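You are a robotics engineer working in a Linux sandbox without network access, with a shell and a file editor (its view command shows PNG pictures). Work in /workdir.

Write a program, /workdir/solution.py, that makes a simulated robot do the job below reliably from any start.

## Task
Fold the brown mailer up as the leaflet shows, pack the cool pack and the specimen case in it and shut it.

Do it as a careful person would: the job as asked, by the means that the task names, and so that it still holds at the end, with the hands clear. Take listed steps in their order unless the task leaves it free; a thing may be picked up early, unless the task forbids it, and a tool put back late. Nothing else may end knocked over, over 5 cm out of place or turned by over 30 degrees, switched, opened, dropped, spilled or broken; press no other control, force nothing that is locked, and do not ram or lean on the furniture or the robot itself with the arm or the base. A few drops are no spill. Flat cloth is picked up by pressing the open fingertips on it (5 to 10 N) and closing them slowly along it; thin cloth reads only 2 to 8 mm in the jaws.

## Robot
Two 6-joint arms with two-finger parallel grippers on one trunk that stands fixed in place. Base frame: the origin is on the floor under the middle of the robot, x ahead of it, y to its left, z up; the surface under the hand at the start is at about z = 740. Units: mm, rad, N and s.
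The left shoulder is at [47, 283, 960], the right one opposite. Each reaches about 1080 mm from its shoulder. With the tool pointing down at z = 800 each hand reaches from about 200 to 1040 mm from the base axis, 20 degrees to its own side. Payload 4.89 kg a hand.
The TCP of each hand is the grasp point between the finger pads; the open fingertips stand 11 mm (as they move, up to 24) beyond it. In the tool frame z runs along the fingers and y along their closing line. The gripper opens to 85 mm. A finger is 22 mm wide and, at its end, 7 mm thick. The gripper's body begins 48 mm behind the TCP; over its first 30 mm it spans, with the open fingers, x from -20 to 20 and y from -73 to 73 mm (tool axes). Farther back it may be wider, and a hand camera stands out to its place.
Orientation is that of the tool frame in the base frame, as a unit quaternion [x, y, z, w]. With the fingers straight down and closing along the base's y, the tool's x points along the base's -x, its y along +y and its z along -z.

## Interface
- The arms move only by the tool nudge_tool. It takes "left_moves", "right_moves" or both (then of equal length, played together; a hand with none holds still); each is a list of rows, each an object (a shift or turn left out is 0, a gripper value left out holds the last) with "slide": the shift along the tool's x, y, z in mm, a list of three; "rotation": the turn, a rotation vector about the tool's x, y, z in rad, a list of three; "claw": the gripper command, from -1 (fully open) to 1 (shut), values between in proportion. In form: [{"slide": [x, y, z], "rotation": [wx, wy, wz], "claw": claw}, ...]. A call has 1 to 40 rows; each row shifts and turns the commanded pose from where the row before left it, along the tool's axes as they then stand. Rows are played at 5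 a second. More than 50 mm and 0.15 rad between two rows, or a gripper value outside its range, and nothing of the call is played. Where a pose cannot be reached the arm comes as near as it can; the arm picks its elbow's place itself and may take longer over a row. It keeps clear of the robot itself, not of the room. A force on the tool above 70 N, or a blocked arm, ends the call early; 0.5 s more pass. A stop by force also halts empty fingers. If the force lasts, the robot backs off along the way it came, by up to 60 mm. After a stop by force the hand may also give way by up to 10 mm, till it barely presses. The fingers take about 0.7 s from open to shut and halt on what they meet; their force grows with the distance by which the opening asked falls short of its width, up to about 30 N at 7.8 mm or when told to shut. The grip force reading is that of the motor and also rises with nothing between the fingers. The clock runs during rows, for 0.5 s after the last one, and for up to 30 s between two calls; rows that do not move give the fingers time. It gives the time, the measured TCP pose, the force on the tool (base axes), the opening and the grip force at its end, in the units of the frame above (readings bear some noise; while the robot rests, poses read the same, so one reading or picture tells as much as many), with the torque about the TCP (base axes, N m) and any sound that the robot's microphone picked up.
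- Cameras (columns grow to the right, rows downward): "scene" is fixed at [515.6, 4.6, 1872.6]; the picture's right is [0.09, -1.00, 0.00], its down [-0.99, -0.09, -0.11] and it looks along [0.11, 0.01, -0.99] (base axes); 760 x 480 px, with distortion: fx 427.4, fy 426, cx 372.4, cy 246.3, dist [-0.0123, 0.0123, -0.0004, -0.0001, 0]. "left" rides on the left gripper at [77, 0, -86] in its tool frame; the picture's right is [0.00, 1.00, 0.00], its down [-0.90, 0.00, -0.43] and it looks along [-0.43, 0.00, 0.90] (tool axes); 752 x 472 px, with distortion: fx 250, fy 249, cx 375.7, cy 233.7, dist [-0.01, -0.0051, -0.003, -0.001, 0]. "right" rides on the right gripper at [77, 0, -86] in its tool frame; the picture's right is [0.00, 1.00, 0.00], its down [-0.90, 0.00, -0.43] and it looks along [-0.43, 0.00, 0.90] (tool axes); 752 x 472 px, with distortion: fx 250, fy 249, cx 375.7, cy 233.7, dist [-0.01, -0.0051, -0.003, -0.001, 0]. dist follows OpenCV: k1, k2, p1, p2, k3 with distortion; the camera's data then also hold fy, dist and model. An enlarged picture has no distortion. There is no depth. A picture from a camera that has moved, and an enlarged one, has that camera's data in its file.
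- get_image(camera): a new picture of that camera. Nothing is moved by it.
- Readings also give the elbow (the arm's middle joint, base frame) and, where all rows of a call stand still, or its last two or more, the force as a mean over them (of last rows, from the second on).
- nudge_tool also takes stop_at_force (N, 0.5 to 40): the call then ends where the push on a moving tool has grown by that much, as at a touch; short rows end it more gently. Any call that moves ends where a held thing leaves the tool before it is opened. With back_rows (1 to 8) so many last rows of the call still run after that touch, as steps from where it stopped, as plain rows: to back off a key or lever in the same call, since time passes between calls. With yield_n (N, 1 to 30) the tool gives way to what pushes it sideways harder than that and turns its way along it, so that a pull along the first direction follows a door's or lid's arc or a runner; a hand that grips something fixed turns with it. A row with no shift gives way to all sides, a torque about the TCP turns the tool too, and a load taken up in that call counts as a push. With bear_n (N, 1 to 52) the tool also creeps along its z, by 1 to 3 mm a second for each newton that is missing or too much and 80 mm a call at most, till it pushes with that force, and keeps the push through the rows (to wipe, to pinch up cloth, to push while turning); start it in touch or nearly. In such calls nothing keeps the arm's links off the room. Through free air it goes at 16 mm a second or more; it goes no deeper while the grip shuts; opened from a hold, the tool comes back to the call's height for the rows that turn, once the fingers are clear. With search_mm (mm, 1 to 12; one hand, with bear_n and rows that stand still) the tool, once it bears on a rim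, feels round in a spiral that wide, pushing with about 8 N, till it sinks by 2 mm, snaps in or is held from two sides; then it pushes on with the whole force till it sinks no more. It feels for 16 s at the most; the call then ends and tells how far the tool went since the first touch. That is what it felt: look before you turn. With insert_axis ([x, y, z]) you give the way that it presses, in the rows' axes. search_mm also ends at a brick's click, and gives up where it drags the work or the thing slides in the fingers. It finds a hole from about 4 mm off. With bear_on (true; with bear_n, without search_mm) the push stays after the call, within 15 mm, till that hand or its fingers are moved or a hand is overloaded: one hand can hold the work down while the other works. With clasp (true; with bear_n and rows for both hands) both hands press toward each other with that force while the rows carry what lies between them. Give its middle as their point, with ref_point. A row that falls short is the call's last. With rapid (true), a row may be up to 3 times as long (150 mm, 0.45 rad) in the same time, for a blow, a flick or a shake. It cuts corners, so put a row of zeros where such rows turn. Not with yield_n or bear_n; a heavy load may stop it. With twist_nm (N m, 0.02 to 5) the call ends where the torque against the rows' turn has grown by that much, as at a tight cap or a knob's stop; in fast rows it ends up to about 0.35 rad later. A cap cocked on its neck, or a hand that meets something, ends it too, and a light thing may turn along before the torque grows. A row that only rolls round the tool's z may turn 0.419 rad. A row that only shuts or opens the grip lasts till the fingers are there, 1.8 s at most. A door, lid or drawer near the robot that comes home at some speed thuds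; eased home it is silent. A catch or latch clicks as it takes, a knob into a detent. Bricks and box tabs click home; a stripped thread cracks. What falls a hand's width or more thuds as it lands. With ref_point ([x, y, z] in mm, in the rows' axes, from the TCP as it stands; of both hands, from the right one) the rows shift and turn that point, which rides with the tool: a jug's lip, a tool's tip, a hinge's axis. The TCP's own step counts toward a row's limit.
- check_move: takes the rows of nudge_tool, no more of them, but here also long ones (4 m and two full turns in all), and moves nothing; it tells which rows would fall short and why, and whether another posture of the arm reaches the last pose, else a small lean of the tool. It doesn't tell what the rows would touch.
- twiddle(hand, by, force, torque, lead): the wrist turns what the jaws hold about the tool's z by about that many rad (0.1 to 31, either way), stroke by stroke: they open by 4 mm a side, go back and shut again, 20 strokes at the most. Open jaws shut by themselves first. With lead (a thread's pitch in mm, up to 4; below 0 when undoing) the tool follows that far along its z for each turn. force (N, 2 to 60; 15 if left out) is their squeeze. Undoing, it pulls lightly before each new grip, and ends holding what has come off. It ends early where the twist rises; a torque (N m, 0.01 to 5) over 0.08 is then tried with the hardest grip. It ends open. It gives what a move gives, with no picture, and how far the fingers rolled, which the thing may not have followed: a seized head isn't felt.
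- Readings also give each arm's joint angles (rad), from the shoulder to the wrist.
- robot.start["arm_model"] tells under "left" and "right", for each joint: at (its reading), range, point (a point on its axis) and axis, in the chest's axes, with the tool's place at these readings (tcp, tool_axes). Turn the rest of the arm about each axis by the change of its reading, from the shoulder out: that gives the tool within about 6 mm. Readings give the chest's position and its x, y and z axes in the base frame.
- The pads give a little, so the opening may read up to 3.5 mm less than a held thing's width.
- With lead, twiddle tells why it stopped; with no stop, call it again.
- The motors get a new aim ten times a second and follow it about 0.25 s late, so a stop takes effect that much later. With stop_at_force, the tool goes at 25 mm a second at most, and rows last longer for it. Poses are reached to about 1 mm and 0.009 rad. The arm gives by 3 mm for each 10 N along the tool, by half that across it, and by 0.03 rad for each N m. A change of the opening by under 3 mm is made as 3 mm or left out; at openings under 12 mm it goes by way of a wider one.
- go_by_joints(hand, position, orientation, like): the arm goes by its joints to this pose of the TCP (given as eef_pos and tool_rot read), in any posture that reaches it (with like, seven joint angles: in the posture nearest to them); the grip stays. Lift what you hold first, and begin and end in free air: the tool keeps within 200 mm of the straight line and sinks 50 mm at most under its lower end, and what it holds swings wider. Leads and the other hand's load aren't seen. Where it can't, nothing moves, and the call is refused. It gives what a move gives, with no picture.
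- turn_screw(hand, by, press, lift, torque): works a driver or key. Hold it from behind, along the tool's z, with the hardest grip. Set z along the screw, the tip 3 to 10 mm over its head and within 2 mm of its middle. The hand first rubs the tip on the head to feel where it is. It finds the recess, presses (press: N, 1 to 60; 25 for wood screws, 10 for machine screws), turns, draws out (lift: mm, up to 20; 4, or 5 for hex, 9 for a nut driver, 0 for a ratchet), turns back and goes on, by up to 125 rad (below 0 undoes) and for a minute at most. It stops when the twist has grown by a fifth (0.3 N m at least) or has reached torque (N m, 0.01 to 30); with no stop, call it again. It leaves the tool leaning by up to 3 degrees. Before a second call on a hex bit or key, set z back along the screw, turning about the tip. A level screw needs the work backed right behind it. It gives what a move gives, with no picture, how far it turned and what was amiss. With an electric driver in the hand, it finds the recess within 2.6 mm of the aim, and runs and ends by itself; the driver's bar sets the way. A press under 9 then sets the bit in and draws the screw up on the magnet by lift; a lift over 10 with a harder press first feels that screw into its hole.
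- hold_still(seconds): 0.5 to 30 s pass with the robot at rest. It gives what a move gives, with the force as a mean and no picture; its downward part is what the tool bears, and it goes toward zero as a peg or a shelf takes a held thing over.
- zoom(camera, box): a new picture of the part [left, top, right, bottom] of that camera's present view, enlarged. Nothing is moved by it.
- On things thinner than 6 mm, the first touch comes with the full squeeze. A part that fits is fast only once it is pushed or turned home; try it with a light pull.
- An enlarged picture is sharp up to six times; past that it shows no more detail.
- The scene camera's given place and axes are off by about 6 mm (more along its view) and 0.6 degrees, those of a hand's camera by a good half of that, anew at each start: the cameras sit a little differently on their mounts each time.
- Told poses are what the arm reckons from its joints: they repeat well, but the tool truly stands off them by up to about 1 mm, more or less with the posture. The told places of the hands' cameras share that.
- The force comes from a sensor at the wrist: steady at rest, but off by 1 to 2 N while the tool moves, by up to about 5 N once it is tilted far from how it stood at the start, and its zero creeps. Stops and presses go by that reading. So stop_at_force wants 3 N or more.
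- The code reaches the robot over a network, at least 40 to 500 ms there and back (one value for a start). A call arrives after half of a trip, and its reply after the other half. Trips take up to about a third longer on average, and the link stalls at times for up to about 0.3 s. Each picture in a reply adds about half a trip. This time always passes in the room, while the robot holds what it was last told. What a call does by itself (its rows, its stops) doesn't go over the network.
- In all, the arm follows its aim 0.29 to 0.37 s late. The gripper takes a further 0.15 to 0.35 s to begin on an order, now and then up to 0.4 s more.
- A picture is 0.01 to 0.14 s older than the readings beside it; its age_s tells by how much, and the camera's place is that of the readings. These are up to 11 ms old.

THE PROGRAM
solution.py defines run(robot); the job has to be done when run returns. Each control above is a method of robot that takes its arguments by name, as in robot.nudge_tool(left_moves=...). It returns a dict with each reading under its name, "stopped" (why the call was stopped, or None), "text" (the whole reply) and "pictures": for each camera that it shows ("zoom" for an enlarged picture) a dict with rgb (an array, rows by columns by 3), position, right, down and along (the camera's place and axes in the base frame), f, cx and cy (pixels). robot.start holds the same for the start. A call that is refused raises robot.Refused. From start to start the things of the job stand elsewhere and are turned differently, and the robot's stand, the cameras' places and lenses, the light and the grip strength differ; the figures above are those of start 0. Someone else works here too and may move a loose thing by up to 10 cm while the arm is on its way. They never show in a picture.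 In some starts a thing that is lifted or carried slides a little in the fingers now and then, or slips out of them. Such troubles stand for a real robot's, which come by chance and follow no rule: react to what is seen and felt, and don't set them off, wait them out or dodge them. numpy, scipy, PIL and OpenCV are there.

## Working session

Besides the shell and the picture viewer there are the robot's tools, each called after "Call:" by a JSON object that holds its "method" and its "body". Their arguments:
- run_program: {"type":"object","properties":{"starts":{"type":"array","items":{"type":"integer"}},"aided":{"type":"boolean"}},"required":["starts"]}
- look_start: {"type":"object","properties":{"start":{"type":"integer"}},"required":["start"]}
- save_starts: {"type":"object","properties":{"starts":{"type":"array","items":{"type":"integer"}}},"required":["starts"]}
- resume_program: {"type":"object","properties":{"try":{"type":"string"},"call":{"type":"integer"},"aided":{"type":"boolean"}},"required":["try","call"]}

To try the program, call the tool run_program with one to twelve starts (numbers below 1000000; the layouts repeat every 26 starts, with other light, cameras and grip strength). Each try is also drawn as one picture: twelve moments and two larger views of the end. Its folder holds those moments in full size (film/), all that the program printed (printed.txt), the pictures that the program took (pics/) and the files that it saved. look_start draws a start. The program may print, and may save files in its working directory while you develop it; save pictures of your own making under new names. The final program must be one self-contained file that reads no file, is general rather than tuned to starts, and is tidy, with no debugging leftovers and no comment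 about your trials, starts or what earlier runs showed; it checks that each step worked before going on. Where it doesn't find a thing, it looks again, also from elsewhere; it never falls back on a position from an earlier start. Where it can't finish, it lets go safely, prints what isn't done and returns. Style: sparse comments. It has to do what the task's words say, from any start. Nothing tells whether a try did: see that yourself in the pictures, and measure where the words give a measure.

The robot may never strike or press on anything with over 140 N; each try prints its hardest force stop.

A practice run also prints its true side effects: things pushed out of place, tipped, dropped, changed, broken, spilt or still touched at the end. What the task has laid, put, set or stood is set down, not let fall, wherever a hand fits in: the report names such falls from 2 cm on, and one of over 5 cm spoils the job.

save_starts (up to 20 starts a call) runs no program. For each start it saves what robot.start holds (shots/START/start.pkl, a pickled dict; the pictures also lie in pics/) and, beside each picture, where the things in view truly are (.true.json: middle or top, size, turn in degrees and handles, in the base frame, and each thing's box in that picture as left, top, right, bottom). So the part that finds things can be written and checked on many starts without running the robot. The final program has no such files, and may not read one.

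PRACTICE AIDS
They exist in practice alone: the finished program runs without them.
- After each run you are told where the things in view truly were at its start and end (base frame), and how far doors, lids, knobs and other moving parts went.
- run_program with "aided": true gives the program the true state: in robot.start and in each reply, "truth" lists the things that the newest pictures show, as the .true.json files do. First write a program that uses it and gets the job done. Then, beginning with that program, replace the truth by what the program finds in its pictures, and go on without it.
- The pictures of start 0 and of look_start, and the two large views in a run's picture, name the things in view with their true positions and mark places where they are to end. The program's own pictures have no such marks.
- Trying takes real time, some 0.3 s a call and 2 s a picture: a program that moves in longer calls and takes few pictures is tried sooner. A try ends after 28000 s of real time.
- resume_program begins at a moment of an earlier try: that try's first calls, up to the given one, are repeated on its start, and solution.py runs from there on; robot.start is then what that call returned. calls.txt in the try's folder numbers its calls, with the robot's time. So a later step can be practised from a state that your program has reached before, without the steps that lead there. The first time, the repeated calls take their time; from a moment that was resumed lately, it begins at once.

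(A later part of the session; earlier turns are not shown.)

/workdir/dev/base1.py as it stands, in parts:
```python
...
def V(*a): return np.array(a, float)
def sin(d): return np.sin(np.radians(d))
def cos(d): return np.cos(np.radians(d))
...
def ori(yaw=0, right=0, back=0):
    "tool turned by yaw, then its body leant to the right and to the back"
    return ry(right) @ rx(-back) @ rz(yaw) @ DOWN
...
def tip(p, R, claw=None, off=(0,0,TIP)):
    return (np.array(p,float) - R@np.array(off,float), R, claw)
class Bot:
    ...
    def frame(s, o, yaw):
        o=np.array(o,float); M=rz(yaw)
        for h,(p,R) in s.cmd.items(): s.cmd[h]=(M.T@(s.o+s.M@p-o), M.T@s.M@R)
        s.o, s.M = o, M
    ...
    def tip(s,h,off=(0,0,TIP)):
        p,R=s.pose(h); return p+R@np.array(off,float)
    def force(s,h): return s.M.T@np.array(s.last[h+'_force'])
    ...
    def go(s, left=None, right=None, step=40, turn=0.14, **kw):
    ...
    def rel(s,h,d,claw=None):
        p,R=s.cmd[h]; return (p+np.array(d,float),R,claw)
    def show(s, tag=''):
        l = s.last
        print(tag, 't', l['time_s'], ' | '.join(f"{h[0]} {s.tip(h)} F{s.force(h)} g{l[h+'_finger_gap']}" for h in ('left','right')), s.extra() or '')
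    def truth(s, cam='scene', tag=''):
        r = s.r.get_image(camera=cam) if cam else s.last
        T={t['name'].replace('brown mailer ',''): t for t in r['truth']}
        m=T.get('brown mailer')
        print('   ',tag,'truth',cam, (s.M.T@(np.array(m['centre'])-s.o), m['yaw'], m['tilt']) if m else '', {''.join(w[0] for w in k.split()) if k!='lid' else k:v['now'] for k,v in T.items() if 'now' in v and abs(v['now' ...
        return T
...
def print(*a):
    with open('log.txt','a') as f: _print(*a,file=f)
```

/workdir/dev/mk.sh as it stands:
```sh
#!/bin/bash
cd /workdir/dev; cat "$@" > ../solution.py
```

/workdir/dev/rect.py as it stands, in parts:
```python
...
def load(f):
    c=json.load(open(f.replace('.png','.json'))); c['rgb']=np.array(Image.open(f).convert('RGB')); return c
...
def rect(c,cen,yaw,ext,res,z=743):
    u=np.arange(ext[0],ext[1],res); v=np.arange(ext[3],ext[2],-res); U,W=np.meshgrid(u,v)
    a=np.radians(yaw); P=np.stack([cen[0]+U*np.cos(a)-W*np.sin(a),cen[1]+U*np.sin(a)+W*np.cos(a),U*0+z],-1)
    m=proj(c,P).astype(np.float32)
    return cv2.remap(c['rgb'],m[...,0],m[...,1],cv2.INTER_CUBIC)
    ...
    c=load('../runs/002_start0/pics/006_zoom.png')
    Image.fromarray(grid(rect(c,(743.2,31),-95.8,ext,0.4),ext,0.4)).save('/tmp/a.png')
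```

Call:
{"method": "run_program", "body": {"starts": [0], "aided": true}}

```text
start 0: the program ran to its end; ended at 61 s after 43 calls; force stops 0; side effects: specimen box is still touched; picture: runs/008_start0/film.png
truly, at the start (base frame, mm): brown mailer middle [743.0, 31.0, 741.0], turned -96.0 degrees; cool pack middle [784.0, 419.0, 749.0], turned -119.0 degrees; brown mailer inside top [747.0, 31.0, 743.0], turned -96.0 degrees; specimen case middle [597.0, -372.0, 749.0], turned -109.0 degrees; brown mailer right inner wall middle [723.0, -164.0, 741.0], turned to 0.0 degrees (shut 90.0, open 0.0); brown mailer right wall top middle [726.0, -131.0, 741.0], turned to 0.0 degrees (shut 90.0, open 0.0); brown mailer right outer wall middle [730.0, -97.0, 741.0], turned to 0.0 degrees (shut 90.0, open 0.0); brown mailer right front ear middle [640.0, -81.0, 741.0], turned to -0.0 degrees (shut 90.0, open 0.0); brown mailer right back ear middle [820.0, -100.0, 741.0], turned to 0.0 degrees (shut 90.0, open 0.0); brown mailer left front ear middle [665.0, 162.0, 741.0], turned to -0.0 degrees (shut 90.0, open 0.0); brown mailer right lid wing middle [914.0, -97.0, 741.0], turned to 0.0 degrees (shut 90.0, open 0.0); brown mailer left inner wall middle [763.0, 226.0, 741.0], turned to 0.0 degrees (shut 90.0, open 0.0); brown mailer left wall top middle [760.0, 193.0, 741.0], turned to 0.0 degrees (shut 90.0, open 0.0); brown mailer front wall middle [652.0, 40.0, 741.0], turned to 0.0 degrees (shut 90.0, open 0.0); brown mailer left outer wall middle [756.0, 159.0, 741.0], turned to 0.0 degrees (shut 90.0, open 0.0); brown mailer back wall middle [835.0, 21.0, 741.0], turned to -0.0 degrees (shut 90.0, open 0.0)
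truly, at the end (base frame, mm): brown mailer middle [745.0, 31.0, 741.0], turned -96.0 degrees; cool pack middle [784.0, 419.0, 749.0], turned -119.0 degrees; brown mailer inside top [749.0, 31.0, 743.0], turned -96.0 degrees; specimen case middle [597.0, -372.0, 749.0], turned -109.0 degrees; brown mailer front wall middle [656.0, 40.0, 754.0], turned to 25.0 degrees (shut 90.0, open 0.0); brown mailer back wall middle [836.0, 22.0, 742.0], turned to 0.0 degrees (shut 90.0, open 0.0); brown mailer right front ear middle [645.0, -82.0, 754.0], turned to 0.0 degrees (shut 90.0, open 0.0); brown mailer left outer wall middle [757.0, 160.0, 742.0], turned to 0.1 degrees (shut 90.0, open 0.0); brown mailer right outer wall middle [732.0, -97.0, 742.0], turned to 0.1 degrees (shut 90.0, open 0.0); brown mailer left back ear middle [847.0, 144.0, 742.0], turned to 0.1 degrees (shut 90.0, open 0.0); brown mailer right back ear middle [823.0, -99.0, 742.0], turned to 0.0 degrees (shut 90.0, open 0.0); brown mailer left front ear middle [669.0, 162.0, 754.0], turned to 0.0 degrees (shut 90.0, open 0.0); brown mailer left wall top middle [761.0, 193.0, 742.0], turned to -0.0 degrees (shut 90.0, open 0.0); brown mailer right wall top middle [728.0, -131.0, 742.0], turned to 0.0 degrees (shut 90.0, open 0.0); brown mailer lid middle [926.0, 13.0, 742.0], turned to -0.0 degrees (shut 90.0, open 0.0); brown mailer left inner wall middle [764.0, 226.0, 742.0], turned to -0.0 degrees (shut 90.0, open 0.0)
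truly, parts that move: brown mailer right inner wall turns from 90 (shut) to 0 (open) degrees: 0 at the start, 0 to 0 on the way, 0 at the end; brown mailer right wall top turns from 90 (shut) to 0 (open) degrees: 0 at the start, 0 to 0 on the way, 0 at the end; brown mailer right outer wall turns from 90 (shut) to 0 (open) degrees: 0 at the start, 0 to 0.1 on the way, 0.1 at the end; brown mailer right front ear turns from 90 (shut) to 0 (open) degrees: -0 at the start, -0 to -0 on the way, 0 at the end; brown mailer right back ear turns from 90 (shut) to 0 (open) degrees: 0 at the start, 0 to 0.1 on the way, 0 at the end; brown mailer left front ear turns from 90 (shut) to 0 (open) degrees: -0 at the start, -0 to -0 on the way, 0 at the end; brown mailer right lid wing turns from 90 (shut) to 0 (open) degrees: 0 at the start, 0 to 0 on the way, 0 at the end; brown mailer left inner wall turns from 90 (shut) to 0 (open) degrees: 0 at the start, 0 to 0 on the way, -0 at the end
```

```bash
cd /workdir; cat $(ls -d runs/* | tail -1)/log.txt
```

```text
a t 3.0 l [10.  10.5 10.1] F[-0.2  1.   0.2] g0.0 | r [  29.4 -140.3    0. ] F[ 0.6 -0.3  0.7] g0.0 
press t 4.7 l [9.6 8.8 4.9] F[-0.2  9.3 35.3] g0.0 | r [  30.  -140.6    0.5] F[-0.2 -0.2 -0.2] g0.0 
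edge t 6.5 l [9.6 8.7 4.8] F[-0.2 11.  36.5] g0.0 | r [  30.5 -133.8    0.2] F[ 0.8 -2.3  0.1] g0.0 ['stopped in row 6 (right hand): the force on the tool changed by as muc']
  !! right off by [ -0.5 -10.    0.1] None []
pre t 8.3 l [9.6 8.7 4.8] F[-0.4 12.3 37. ] g0.0 | r [  30.1 -133.5    0.3] F[  3.6 -30.    4.5] g0.0 
4 t 9.3 l [8.9 9.1 4.7] F[-2.4 12.4 36.9] g0.0 | r [  30.  -131.7    1.5] F[  3.7 -23.8  -0.4] g0.0 
8 t 10.3 l [8.9 9.1 4.7] F[-2.  12.2 37. ] g0.0 | r [  30.4 -131.5    4.5] F[  4.3 -24.9   0.2] g0.0 
     truth right (array([-0.2,  1.8,  1. ]), -96.0, 0) {'fw': 4.1}
12 t 11.5 l [8.9 9.1 4.7] F[-2.  12.6 36.9] g0.0 | r [  30.3 -131.     7.9] F[  4.5 -24.6   0. ] g0.0 
16 t 12.5 l [8.9 9.1 4.7] F[-2.1 12.6 37.1] g0.0 | r [  30.4 -130.2   11.4] F[  1.7 -24.3   0.6] g0.0 
     truth right (array([-0.2,  1.8,  1. ]), -96.0, 0) {'fw': 11.1}
20 t 13.6 l [8.9 9.2 4.7] F[-1.9 12.4 36.7] g0.0 | r [  30.  -129.3   15.5] F[  2.1 -24.8   0.7] g0.0 
24 t 14.7 l [8.9 9.2 4.7] F[-1.8 13.  37.1] g0.0 | r [  30.5 -128.1   19.6] F[  2.8 -24.7   2.8] g0.0 
     truth right (array([-0.2,  1.8,  1. ]), -96.0, 0) {'fw': 19.0}
28 t 15.8 l [8.9 9.2 4.7] F[-2.1 12.9 36.6] g0.0 | r [  30.3 -126.6   23.8] F[  3.  -25.2   4.8] g0.0 
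32 t 16.8 l [8.9 9.2 4.7] F[-2.  13.1 36.5] g0.0 | r [  30.1 -124.4   28.4] F[  4.2 -25.6   7.9] g0.0 
     truth right (array([-0.2,  1.8,  1. ]), -96.0, 0) {'fw': 27.6}
36 t 17.9 l [8.9 9.2 4.7] F[-2.2 13.4 36.5] g0.0 | r [  30.4 -122.5   31.8] F[  3.9 -26.5  10. ] g0.0 
40 t 18.9 l [8.8 9.3 4.7] F[-1.7 13.6 36.4] g0.0 | r [  30.3 -119.7   36.1] F[  3.3 -24.4  11.3] g0.0 
     truth right (array([-0.2,  1.8,  1. ]), -96.0, 0) {'fw': 36.5}
45 t 20.1 l [8.8 9.3 4.7] F[-2.3 13.4 36.4] g0.0 | r [  30.1 -115.6   41. ] F[  5.9 -23.6  15.2] g0.0 
  !! right off by [0.1 3.7 7.7] None []
50 t 21.1 l [8.8 9.3 4.7] F[-1.8 13.9 35.7] g0.0 | r [  30.  -110.8   45.9] F[  5.3 -20.9  17.5] g0.0 
     truth right (array([-0.2,  1.8,  1. ]), -96.0, 0) {'fw': 49.0}
  !! right off by [-1.6  5.  -7.9] None []
     truth right (array([-0.2,  1.8,  1. ]), -96.0, 0) {'fw': 20.2}
push t 28.2 l [8.9 9.2 4.7] F[-2.  12.  37.3] g0.0 | r [  31.2 -106.1   26.8] F[-0.9 -6.4  2.5] g0.0 
     truth right (array([-0.2,  1.8,  1. ]), -96.0, 0) {'fw': 55.7}
off t 29.8 l [8.9 9.2 4.7] F[-2.1 11.4 37.9] g0.0 | r [  32.  -135.7   25.7] F[ 0.2  0.3 -0.7] g0.0 
     truth right (array([-0.2,  1.8,  1. ]), -96.0, 0) {'fw': 25.0}
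push t 33.7 l [8.9 9.1 4.7] F[-2.  10.9 38.6] g0.0 | r [ 31.8 -76.2  45.7] F[ 0.7 -0.1 -0.2] g0.0 
     truth right (array([-0.2,  1.8,  1. ]), -96.0, 0) {'fw': 25.0}
off t 35.6 l [8.9 9.1 4.7] F[-2.2 11.  38.2] g0.0 | r [  31.7 -135.5   46.4] F[ 0.  -0.3 -0.3] g0.0 
     truth right (array([-0.2,  1.8,  1. ]), -96.0, 0) {'fw': 25.0}
push t 40.3 l [8.9 9.  4.7] F[-2.1 10.8 38.6] g0.0 | r [ 32.1 -60.   40.3] F[ 0.7  0.2 -0.6] g0.0 
     truth right (array([-0.2,  1.8,  1. ]), -96.0, 0) {'fw': 25.0}
off t 42.6 l [8.9 9.  4.7] F[-2.3 11.  38. ] g0.0 | r [  31.4 -135.7   40.5] F[ 0.3  0.3 -0.3] g0.0 
     truth right (array([-0.2,  1.8,  1. ]), -96.0, 0) {'fw': 25.0}
push t 48.0 l [8.9 8.9 4.7] F[-2.1 10.1 38.6] g0.0 | r [ 31.6 -44.   31. ] F[ 0.6  0.5 -0.2] g0.0 
     truth right (array([-0.2,  1.8,  1. ]), -96.0, 0) {'fw': 25.0}
off t 50.7 l [8.9 8.8 4.7] F[-1.9 10.6 38. ] g0.0 | r [  31.6 -134.8   31. ] F[0.4 0.  0. ] g0.0 
     truth right (array([-0.2,  1.8,  1. ]), -96.0, 0) {'fw': 25.0}
     truth right (array([-0.2,  1.8,  1. ]), -96.0, 0) {'fw': 25.0}
```

```bash
cd /workdir/dev; sed -i 's/e>8 or/e>16 or/' base1.py; cat > e2.py <<'E'
def wallpt(a,r,side=1):
    "leading edge of the tip on the front wall's outer face"
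    return V(30,-61.5+1.8-r*cos(a)-1.5*sin(a)*side, 1.5+r*sin(a)-1.5*cos(a)*side)
def run(robot):
    b=Bot(robot); b.frame((743.2,31,740),-95.8)
    RL=ori(0,-35,10)
    b.go(left=[tip((-20,30,60),RL,1),tip((-20,30,12),RL,1)], right=[tip((30,-150,60),ori(),1),tip((30,-140,0),ori(),1)]); b.show('a')
    b.go(left=[b.rel('left',(0,0,0))]*5,bear_n=40,bear_on=True,insert_axis=(RL.T@V(0,-0.35,-0.937)).tolist()); b.show('press')
    b.go(right=[b.rel('right',(0,30,0))],step=2,stop_at_force=4); b.show('edge')
    b.go(right=[b.rel('right',(0,8,0))],step=2); b.show('pre')
    p=b.cmd['right'][0]+V(0,0,-24)-V(0,8,0)
    b.go(right=[tip(p+V(0,60.5-(60.5-8)*cos(a),(60.5-4)*sin(a)),ori()) for a in range(4,49,4)],step=6); b.show('lift'); b.truth('right')
    b.go(right=[tip((30,-150,45),ori()),tip((30,-150,5),ori())],step=15); b.truth('right')
    cur=20
    def path(a0,a1):
        out=[]
        for a in np.linspace(a0,a1,int(abs(a1-a0)/8)+2):
            if a<90: q=wallpt(a,60)-V(0,0,12)
            else: q=wallpt(a,48)
            out.append(tip(q-V(0,11,0),ori()))
        return out
    for a in (70,90,110,125,140,155):
        b.go(right=path(cur,a)+[path(cur,a)[-1]]*3,step=10); b.show(f'push {a}'); b.truth('right')
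        cur=a-55
        b.go(right=path(a,cur)+[path(a,cur)[-1]]*3,step=10); b.show('off'); b.truth('right')
    robot.hold_still(seconds=25); b.truth('right')
    b.go(right=[b.rel('right',(0,0,50))]); b.truth('right')
E
./mk.sh base1.py e2.py
```

```text
(no output)
```

Call:
{"method": "run_program", "body": {"starts": [0], "aided": true}}

```text
start 0: the program ran to its end; ended at 78 s after 36 calls; force stops 0; side effects: specimen box is still touched; picture: runs/009_start0/film.png
truly, at the start (base frame, mm): brown mailer middle [743.0, 31.0, 741.0], turned -96.0 degrees; cool pack middle [784.0, 419.0, 749.0], turned -119.0 degrees; brown mailer inside top [747.0, 31.0, 743.0], turned -96.0 degrees; specimen case middle [597.0, -372.0, 749.0], turned -109.0 degrees; brown mailer right inner wall middle [723.0, -164.0, 741.0], turned to 0.0 degrees (shut 90.0, open 0.0); brown mailer right wall top middle [726.0, -131.0, 741.0], turned to 0.0 degrees (shut 90.0, open 0.0); brown mailer right outer wall middle [730.0, -97.0, 741.0], turned to 0.0 degrees (shut 90.0, open 0.0); brown mailer right front ear middle [640.0, -81.0, 741.0], turned to -0.0 degrees (shut 90.0, open 0.0); brown mailer right back ear middle [820.0, -100.0, 741.0], turned to 0.0 degrees (shut 90.0, open 0.0); brown mailer left front ear middle [665.0, 162.0, 741.0], turned to -0.0 degrees (shut 90.0, open 0.0); brown mailer right lid wing middle [914.0, -97.0, 741.0], turned to 0.0 degrees (shut 90.0, open 0.0); brown mailer left inner wall middle [763.0, 226.0, 741.0], turned to 0.0 degrees (shut 90.0, open 0.0); brown mailer left wall top middle [760.0, 193.0, 741.0], turned to 0.0 degrees (shut 90.0, open 0.0); brown mailer front wall middle [652.0, 40.0,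 741.0], turned to 0.0 degrees (shut 90.0, open 0.0); brown mailer left outer wall middle [756.0, 159.0, 741.0], turned to 0.0 degrees (shut 90.0, open 0.0); brown mailer back wall middle [835.0, 21.0, 741.0], turned to -0.0 degrees (shut 90.0, open 0.0)
truly, at the end (base frame, mm): brown mailer middle [742.0, 31.0, 741.0], turned -96.0 degrees; cool pack middle [784.0, 419.0, 749.0], turned -119.0 degrees; brown mailer inside top [746.0, 31.0, 743.0], turned -96.0 degrees; specimen case middle [597.0, -372.0, 749.0], turned -109.0 degrees; brown mailer back wall middle [834.0, 22.0, 741.0], turned to 0.0 degrees (shut 90.0, open 0.0); brown mailer front wall middle [677.0, 37.0, 772.0], turned to 82.8 degrees (shut 90.0, open 0.0); brown mailer left outer wall middle [755.0, 159.0, 741.0], turned to 0.0 degrees (shut 90.0, open 0.0); brown mailer left back ear middle [845.0, 144.0, 741.0], turned to 0.0 degrees (shut 90.0, open 0.0); brown mailer right front ear middle [656.0, -82.0, 769.0], turned to -20.8 degrees (shut 90.0, open 0.0); brown mailer left wall top middle [758.0, 193.0, 742.0], turned to -0.0 degrees (shut 90.0, open 0.0); brown mailer left front ear middle [680.0, 158.0, 769.0], turned to -20.8 degrees (shut 90.0, open 0.0); brown mailer lid middle [924.0, 13.0, 742.0], turned to -0.0 degrees (shut 90.0, open 0.0); brown mailer left inner wall middle [762.0, 226.0, 742.0], turned to -0.0 degrees (shut 90.0, open 0.0); brown mailer right outer wall middle [730.0, -97.0, 742.0], turned to 0.0 degrees (shut 90.0, open 0.0); brown mailer right back ear middle [821.0, -100.0, 742.0], turned to 0.0 degrees (shut 90.0, open 0.0); brown mailer left lid wing middle [936.0, 122.0, 742.0], turned to 0.0 degrees (shut 90.0, open 0.0)
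truly, parts that move: brown mailer right inner wall turns from 90 (shut) to 0 (open) degrees: 0 at the start, 0 to 0 on the way, 0 at the end; brown mailer right wall top turns from 90 (shut) to 0 (open) degrees: 0 at the start, 0 to 0 on the way, -0 at the end; brown mailer right outer wall turns from 90 (shut) to 0 (open) degrees: 0 at the start, 0 to 0 on the way, 0 at the end; brown mailer right front ear turns from 90 (shut) to 0 (open) degrees: -0 at the start, -41.1 to -0 on the way, -20.8 at the end; brown mailer right back ear turns from 90 (shut) to 0 (open) degrees: 0 at the start, 0 to 0 on the way, 0 at the end; brown mailer left front ear turns from 90 (shut) to 0 (open) degrees: -0 at the start, -41.1 to -0 on the way, -20.8 at the end; brown mailer right lid wing turns from 90 (shut) to 0 (open) degrees: 0 at the start, 0 to 0 on the way, 0 at the end; brown mailer left inner wall turns from 90 (shut) to 0 (open) degrees: 0 at the start, 0 to 0 on the way, -0 at the end
```

```bash
cd /workdir; cat $(ls -d runs/* | tail -1)/log.txt
```

```text
a t 3.2 l [-20.8  30.4  11.8] F[-0.6  1.9  0.2] g0.0 | r [  30.1 -140.     0. ] F[-0.6 -0.8  1.5] g0.0 
press t 4.8 l [-20.9  28.8   5.5] F[ 1.4 11.1 37.1] g0.0 | r [  30.3 -140.5    0.5] F[-0.3 -0.2 -0.3] g0.0 
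edge t 6.5 l [-20.9  28.7   5.5] F[ 1.1 12.7 38. ] g0.0 | r [  30.1 -134.     0.3] F[ 0.4 -1.6 -0.1] g0.0 ['stopped in row 6 (right hand): the force on the tool changed by as muc']
pre t 7.9 l [-20.8  28.7   5.6] F[ 1.2 13.5 36.8] g0.0 | r [  29.8 -133.6    0.2] F[  3.7 -21.    3.1] g0.0 
lift t 11.0 l [-20.9  29.    5.5] F[ 1.3 14.5 36.8] g0.0 | r [  30.5 -112.9   46.4] F[  3.8 -15.1  10.1] g0.0 
     truth right (array([ 0. , -0.2,  1. ]), -96.0, 0) {'fw': 49.1}
     truth right (array([ 0. , -0.2,  1. ]), -96.0, 0) {'fw': 20.4}
push 70 t 16.2 l [-20.9  28.8   5.6] F[ 1.1 12.8 37.6] g0.0 | r [ 29.9 -94.2  44.6] F[-0.5 -3.7 -0.6] g0.0 
     truth right (array([ 0. , -0.2,  1. ]), -96.0, 0) {'fw': 70.4}
off t 20.0 l [-20.9  28.7   5.6] F[ 0.8 11.9 38.8] g0.0 | r [  30.  -127.8    3. ] F[-0.   0.2  0. ] g0.0 
     truth right (array([ 0. , -0.2,  1. ]), -96.0, 0) {'fw': 34.7}
push 90 t 23.5 l [-20.9  28.6   5.6] F[ 0.8 12.1 38.3] g0.0 | r [ 29.5 -72.7  48.6] F[-0.2 -4.1  0.2] g0.0 
     truth right (array([ 0. , -0.2,  1. ]), -96.0, 0) {'fw': 92.0}
off t 26.4 l [-21.   28.6   5.6] F[ 0.5 11.6 38.1] g0.0 | r [  29.8 -120.1   22.2] F[ 0.5  0.4 -0.2] g0.0 
     truth right (array([ 0. , -0.2,  1. ]), -96.0, 0) {'fw': 46.6}
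push 110 t 29.9 l [-21.   28.5   5.6] F[ 0.6 11.7 38.4] g0.0 | r [ 29.8 -56.1  45.9] F[-1.2 -4.  -0.7] g0.0 
     truth right (array([ 0. , -0.2,  1. ]), -96.0, 0) {'fw': 112.3}
off t 32.9 l [-21.   28.4   5.6] F[ 0.7 11.  38.8] g0.0 | r [  30.2 -105.6   37.2] F[ 0.3 -0.1  0.3] g0.0 
     truth right (array([ 0. , -0.2,  1. ]), -96.0, 0) {'fw': 58.8}
push 125 t 36.2 l [-21.   28.4   5.6] F[ 0.5 11.4 38.2] g0.0 | r [ 29.7 -44.2  41.4] F[ 1.1 -3.2  0.8] g0.0 
     truth right (array([ 0. , -0.2,  1. ]), -96.0, 0) {'fw': 127.1}
off t 39.1 l [-20.8  28.2   5.5] F[ 0.6 11.  38.4] g0.0 | r [ 29.8 -91.9  44.4] F[0.2 0.2 0. ] g0.0 
     truth right (array([ 0. , -0.2,  1. ]), -96.0, 0) {'fw': 73.2}
push 140 t 42.4 l [-20.8  28.3   5.6] F[ 0.6 11.3 38.3] g0.0 | r [ 29.7 -36.2  33.8] F[ 1.9 -8.4  3.2] g0.0 
     truth right (array([ 0. , -0.2,  1. ]), -96.0, 0) {'fw': 140.0, 'rfe': -10.7, 'lfe': -10.7}
off t 45.4 l [-20.9  28.1   5.5] F[ 0.6 10.7 38.6] g0.0 | r [ 29.9 -77.1  47.9] F[ 0.2 -0.4  0.5] g0.0 
     truth right (array([ 0. , -0.2,  1. ]), -96.0, 0) {'fw': 87.7, 'rfe': -1.0, 'lfe': -1.0}
push 155 t 48.7 l [-20.9  28.2   5.5] F[ 0.4 11.5 38. ] g0.0 | r [ 29.6 -30.6  26.5] F[  1.2 -12.5  10.1] g0.0 
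     truth right (array([ 0. , -0.2,  1. ]), -96.0, 0) {'fw': 150.7, 'rfe': -41.1, 'lfe': -41.1}
off t 51.6 l [-20.9  28.1   5.5] F[ 0.3 10.2 38.8] g0.0 | r [ 29.6 -63.   48. ] F[ 0.5 -0.6  0.1] g0.0 
     truth right (array([ 0. , -0.2,  1. ]), -96.0, 0) {'fw': 103.9, 'rfe': -20.8, 'lfe': -20.8}
     truth right (array([ 0.1, -1.2,  1. ]), -96.0, 0) {'fw': 104.1, 'rfe': -20.8, 'lfe': -20.8}
     truth right (array([ 0.1, -1.2,  1. ]), -96.0, 0) {'fw': 82.9, 'rfe': -20.8, 'lfe': -20.8}
```

```bash
cd /workdir/dev
python3 - <<'E'
from rect import *
ims=[]
for k in range(20):
    c=load(f'../shots/{k}/pics/000_scene.png')
    ext=(-750,750,400,1300)
    im=rect(c,(0,0),-90,ext,4,740)
    for x in range(500,1300,100): im[int((1300-x)/4),::3]=(255,0,0) if x in(500,1000) else (0,0,255)
    for y in range(-600,700,200): im[::3,int((y+750)/4)]=(255,0,0) if y==0 else (0,0,255)
    cv2.putText(im,str(k),(3,15),0,0.6,(255,255,0),2)
    ims.append(im)
Image.fromarray(np.vstack([np.hstack(ims[i*4:i*4+4]) for i in range(5)])).save('/tmp/a.png')
E
```

```text
(no output)
```

View /tmp/a.png

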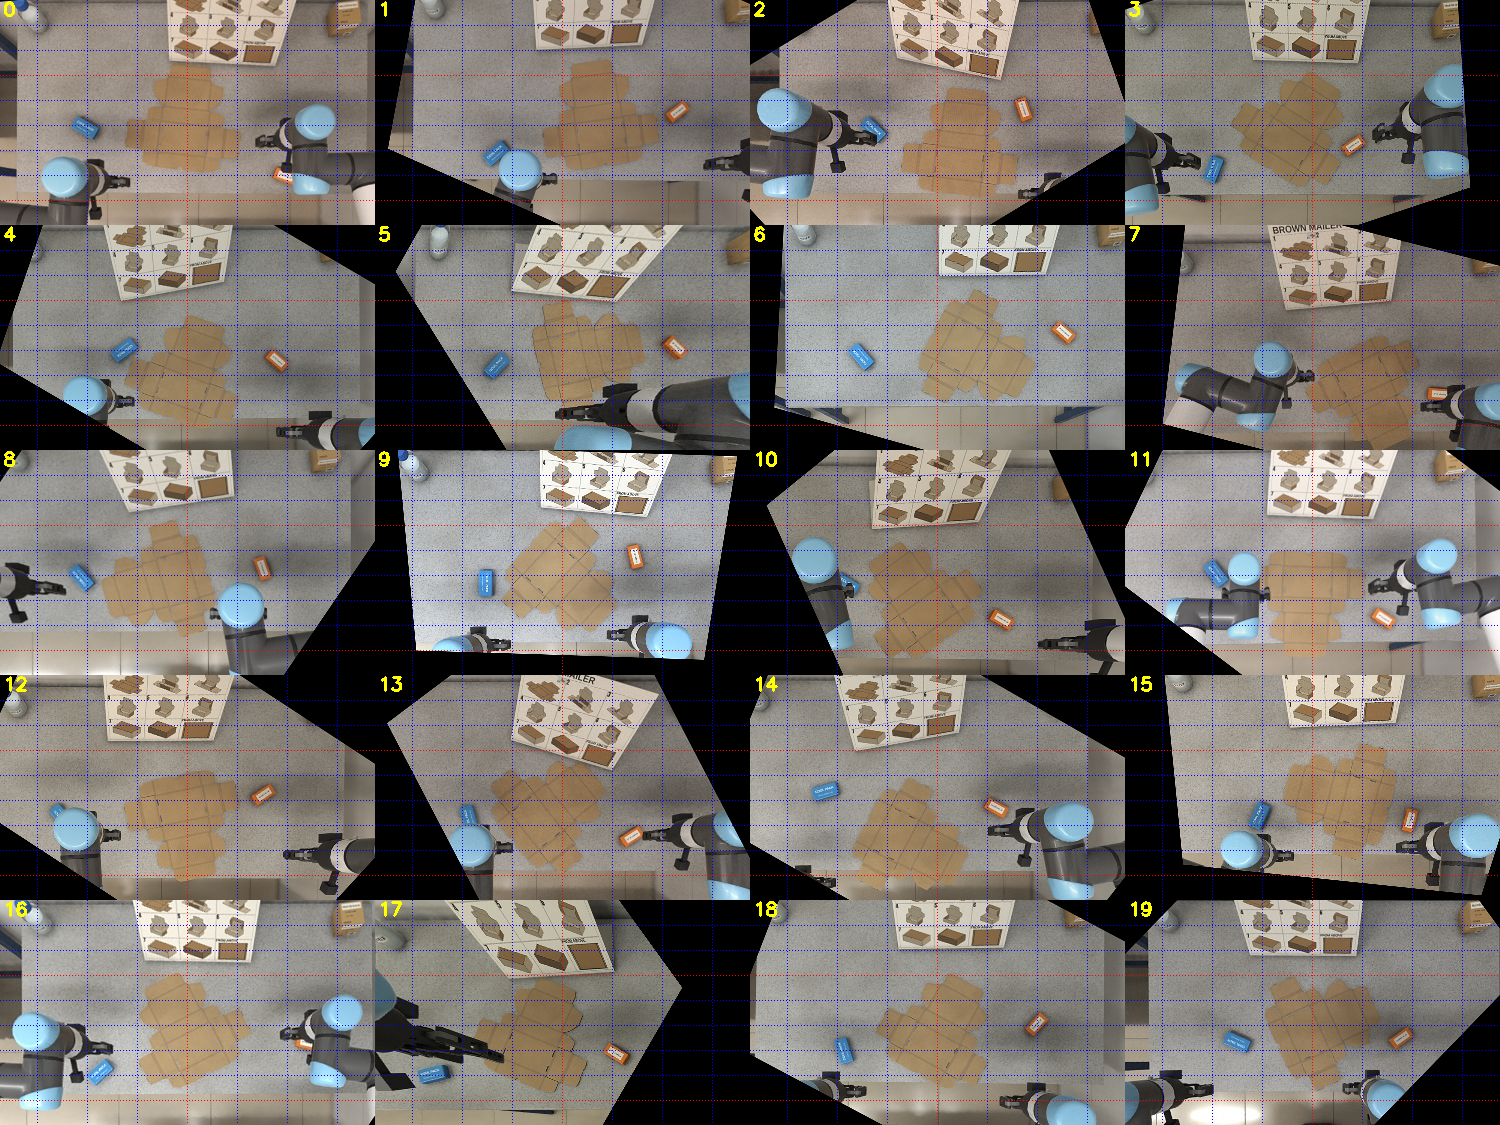

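```bash
cd /workdir/dev
python3 - <<'E'
s=open('e2.py').read()
i=s.index('    for a in (70,90')
s=s[:i]+'''    def at(a,cur,tag):
        b.go(right=path(cur,a),step=10); b.last=robot.hold_still(seconds=2); print(tag,a,b.force('right')); b.truth('right'); return a
    b.last=robot.hold_still(seconds=2); print('zero',b.force('right'))
    for a in (60,100,134,120,105,90,80,60,80,90,105,60): cur=at(a,cur,'F')
    b.go(right=[b.rel('right',(0,-5,0)),tip((30,-110,75),ori()),tip((30,-45,75),ori()),tip((30,-45,48),ori())])
    def ipath(a0,a1): return [tip(wallpt(a,50,-1)+V(0,11,0),ori()) for a in np.linspace(a0,a1,int(abs(a1-a0)/8)+2)]
    for a in (60,45,30,15,2):
        b.go(right=ipath(80,a),step=10); b.last=robot.hold_still(seconds=2); print('back',a,b.force('right')); b.truth('right')
        b.go(right=ipath(a,80),step=10); b.truth('right',tag='rest')
    b.go(right=[tip((30,-60,75),ori()),tip((30,-140,75),ori()),tip((30,-140,10),ori())])
    cur=25
    for a in (90,25,110,35): cur=at(a,cur,'F')
'''
open('e3.py','w').write(s)
E
./mk.sh base1.py e3.py
```

```text
(no output)
```

Call:
{"method": "run_program", "body": {"starts": [0], "aided": true}}

```text
start 0: the program ran to its end; ended at 129 s after 84 calls; force stops 0; side effects: specimen box is still touched; picture: runs/010_start0/film.png
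truly, at the start (base frame, mm): brown mailer middle [743.0, 31.0, 741.0], turned -96.0 degrees; cool pack middle [784.0, 419.0, 749.0], turned -119.0 degrees; brown mailer inside top [747.0, 31.0, 743.0], turned -96.0 degrees; specimen case middle [597.0, -372.0, 749.0], turned -109.0 degrees; brown mailer right inner wall middle [723.0, -164.0, 741.0], turned to 0.0 degrees (shut 90.0, open 0.0); brown mailer right wall top middle [726.0, -131.0, 741.0], turned to 0.0 degrees (shut 90.0, open 0.0); brown mailer right outer wall middle [730.0, -97.0, 741.0], turned to 0.0 degrees (shut 90.0, open 0.0); brown mailer right front ear middle [640.0, -81.0, 741.0], turned to -0.0 degrees (shut 90.0, open 0.0); brown mailer right back ear middle [820.0, -100.0, 741.0], turned to 0.0 degrees (shut 90.0, open 0.0); brown mailer left front ear middle [665.0, 162.0, 741.0], turned to -0.0 degrees (shut 90.0, open 0.0); brown mailer right lid wing middle [914.0, -97.0, 741.0], turned to 0.0 degrees (shut 90.0, open 0.0); brown mailer left inner wall middle [763.0, 226.0, 741.0], turned to 0.0 degrees (shut 90.0, open 0.0); brown mailer left wall top middle [760.0, 193.0, 741.0], turned to 0.0 degrees (shut 90.0, open 0.0); brown mailer front wall middle [652.0, 40.0, 741.0], turned to 0.0 degrees (shut 90.0, open 0.0); brown mailer left outer wall middle [756.0, 159.0, 741.0], turned to 0.0 degrees (shut 90.0, open 0.0); brown mailer back wall middle [835.0, 21.0, 741.0], turned to -0.0 degrees (shut 90.0, open 0.0)
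truly, at the end (base frame, mm): brown mailer middle [742.0, 31.0, 741.0], turned -96.0 degrees; cool pack middle [784.0, 419.0, 749.0], turned -119.0 degrees; brown mailer inside top [746.0, 31.0, 743.0], turned -96.0 degrees; specimen case middle [597.0, -372.0, 749.0], turned -109.0 degrees; brown mailer front wall middle [662.0, 39.0, 766.0], turned to 52.7 degrees (shut 90.0, open 0.0); brown mailer back wall middle [834.0, 22.0, 741.0], turned to 0.0 degrees (shut 90.0, open 0.0); brown mailer left outer wall middle [754.0, 160.0, 741.0], turned to 0.0 degrees (shut 90.0, open 0.0); brown mailer right front ear middle [651.0, -83.0, 765.0], turned to -0.1 degrees (shut 90.0, open 0.0); brown mailer left back ear middle [844.0, 144.0, 741.0], turned to 0.0 degrees (shut 90.0, open 0.0); brown mailer left wall top middle [758.0, 193.0, 742.0], turned to -0.0 degrees (shut 90.0, open 0.0); brown mailer left front ear middle [675.0, 161.0, 765.0], turned to -0.1 degrees (shut 90.0, open 0.0); brown mailer lid middle [923.0, 13.0, 741.0], turned to -0.0 degrees (shut 90.0, open 0.0); brown mailer right outer wall middle [729.0, -97.0, 742.0], turned to 0.0 degrees (shut 90.0, open 0.0); brown mailer left inner wall middle [761.0, 226.0, 742.0], turned to -0.0 degrees (shut 90.0, open 0.0); brown mailer right back ear middle [820.0, -99.0, 742.0], turned to 0.0 degrees (shut 90.0, open 0.0); brown mailer left lid wing middle [935.0, 122.0, 742.0], turned to 0.0 degrees (shut 90.0, open 0.0)
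truly, parts that move: brown mailer right inner wall turns from 90 (shut) to 0 (open) degrees: 0 at the start, 0 to 0 on the way, 0 at the end; brown mailer right wall top turns from 90 (shut) to 0 (open) degrees: 0 at the start, 0 to 0 on the way, -0 at the end; brown mailer right outer wall turns from 90 (shut) to 0 (open) degrees: 0 at the start, 0 to 0 on the way, 0 at the end; brown mailer right front ear turns from 90 (shut) to 0 (open) degrees: -0 at the start, -0.1 to -0 on the way, -0.1 at the end; brown mailer right back ear turns from 90 (shut) to 0 (open) degrees: 0 at the start, 0 to 0 on the way, 0 at the end; brown mailer left front ear turns from 90 (shut) to 0 (open) degrees: -0 at the start, -0.1 to -0 on the way, -0.1 at the end; brown mailer right lid wing turns from 90 (shut) to 0 (open) degrees: 0 at the start, 0 to 0 on the way, 0 at the end; brown mailer left inner wall turns from 90 (shut) to 0 (open) degrees: 0 at the start, 0 to 0 on the way, -0 at the end
```

```bash
cd /workdir; cat $(ls -d runs/* | tail -1)/log.txt | tail -n +7 | sed 's/truth right (array.*0) //' | tr '\n' ' ' | sed 's/  */ /g; s/F /\nF /g; s/back/\nback/g'
```

```text
 {'fw': 20.4} zero [ 0.5 -0.2 -0.1] 
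F 60 [ 1.2 -6. 1.8] {'fw': 61.1} 
F 100 [-0.7 -4. -0.9] {'fw': 100.9} 
F 134 [ 1.2 -3.2 1.4] {'fw': 134.1} 
F 120 [-0.2 -2.1 0.8] {'fw': 121.2} 
F 105 [-0. -1.7 1.2] {'fw': 107.0} 
F 90 [ 0.6 -1.4 -0.4] {'fw': 92.9} 
F 80 [-0.2 -0.4 -0.2] {'fw': 83.7} 
F 60 [ 0.2 0.4 -0.1] {'fw': 74.7} 
F 80 [ 0.2 -0.9 -0.2] {'fw': 83.0} 
F 90 [ 0.4 -1. 0.2] {'fw': 94.1} 
F 105 [ 0.3 -1.7 -0.7] {'fw': 108.6} 
F 60 [ 0.1 0.7 -0.3] {'fw': 74.7} 
back 60 [ 0.2 0.5 -0.3] {'fw': 62.1} rest {'fw': 62.1} 
back 45 [0.1 0.4 0.2] {'fw': 47.7} rest {'fw': 59.0} 
back 30 [0.9 1.3 1.2] {'fw': 32.0} rest {'fw': 53.7} 
back 15 [-0.3 0.4 0.8] {'fw': 16.1} rest {'fw': 37.5} 
back 2 [-0.3 -0.2 1.2] {'fw': 2.8} rest {'fw': 24.1} 
F 90 [-0.7 -2.3 -0.2] {'fw': 92.7} 
F 25 [0.6 0.3 0.1] {'fw': 39.7} 
F 110 [ 0.5 -3.8 0.1] {'fw': 112.7} 
F 35 [-0.2 0.4 0. ] {'fw': 52.7} 
```

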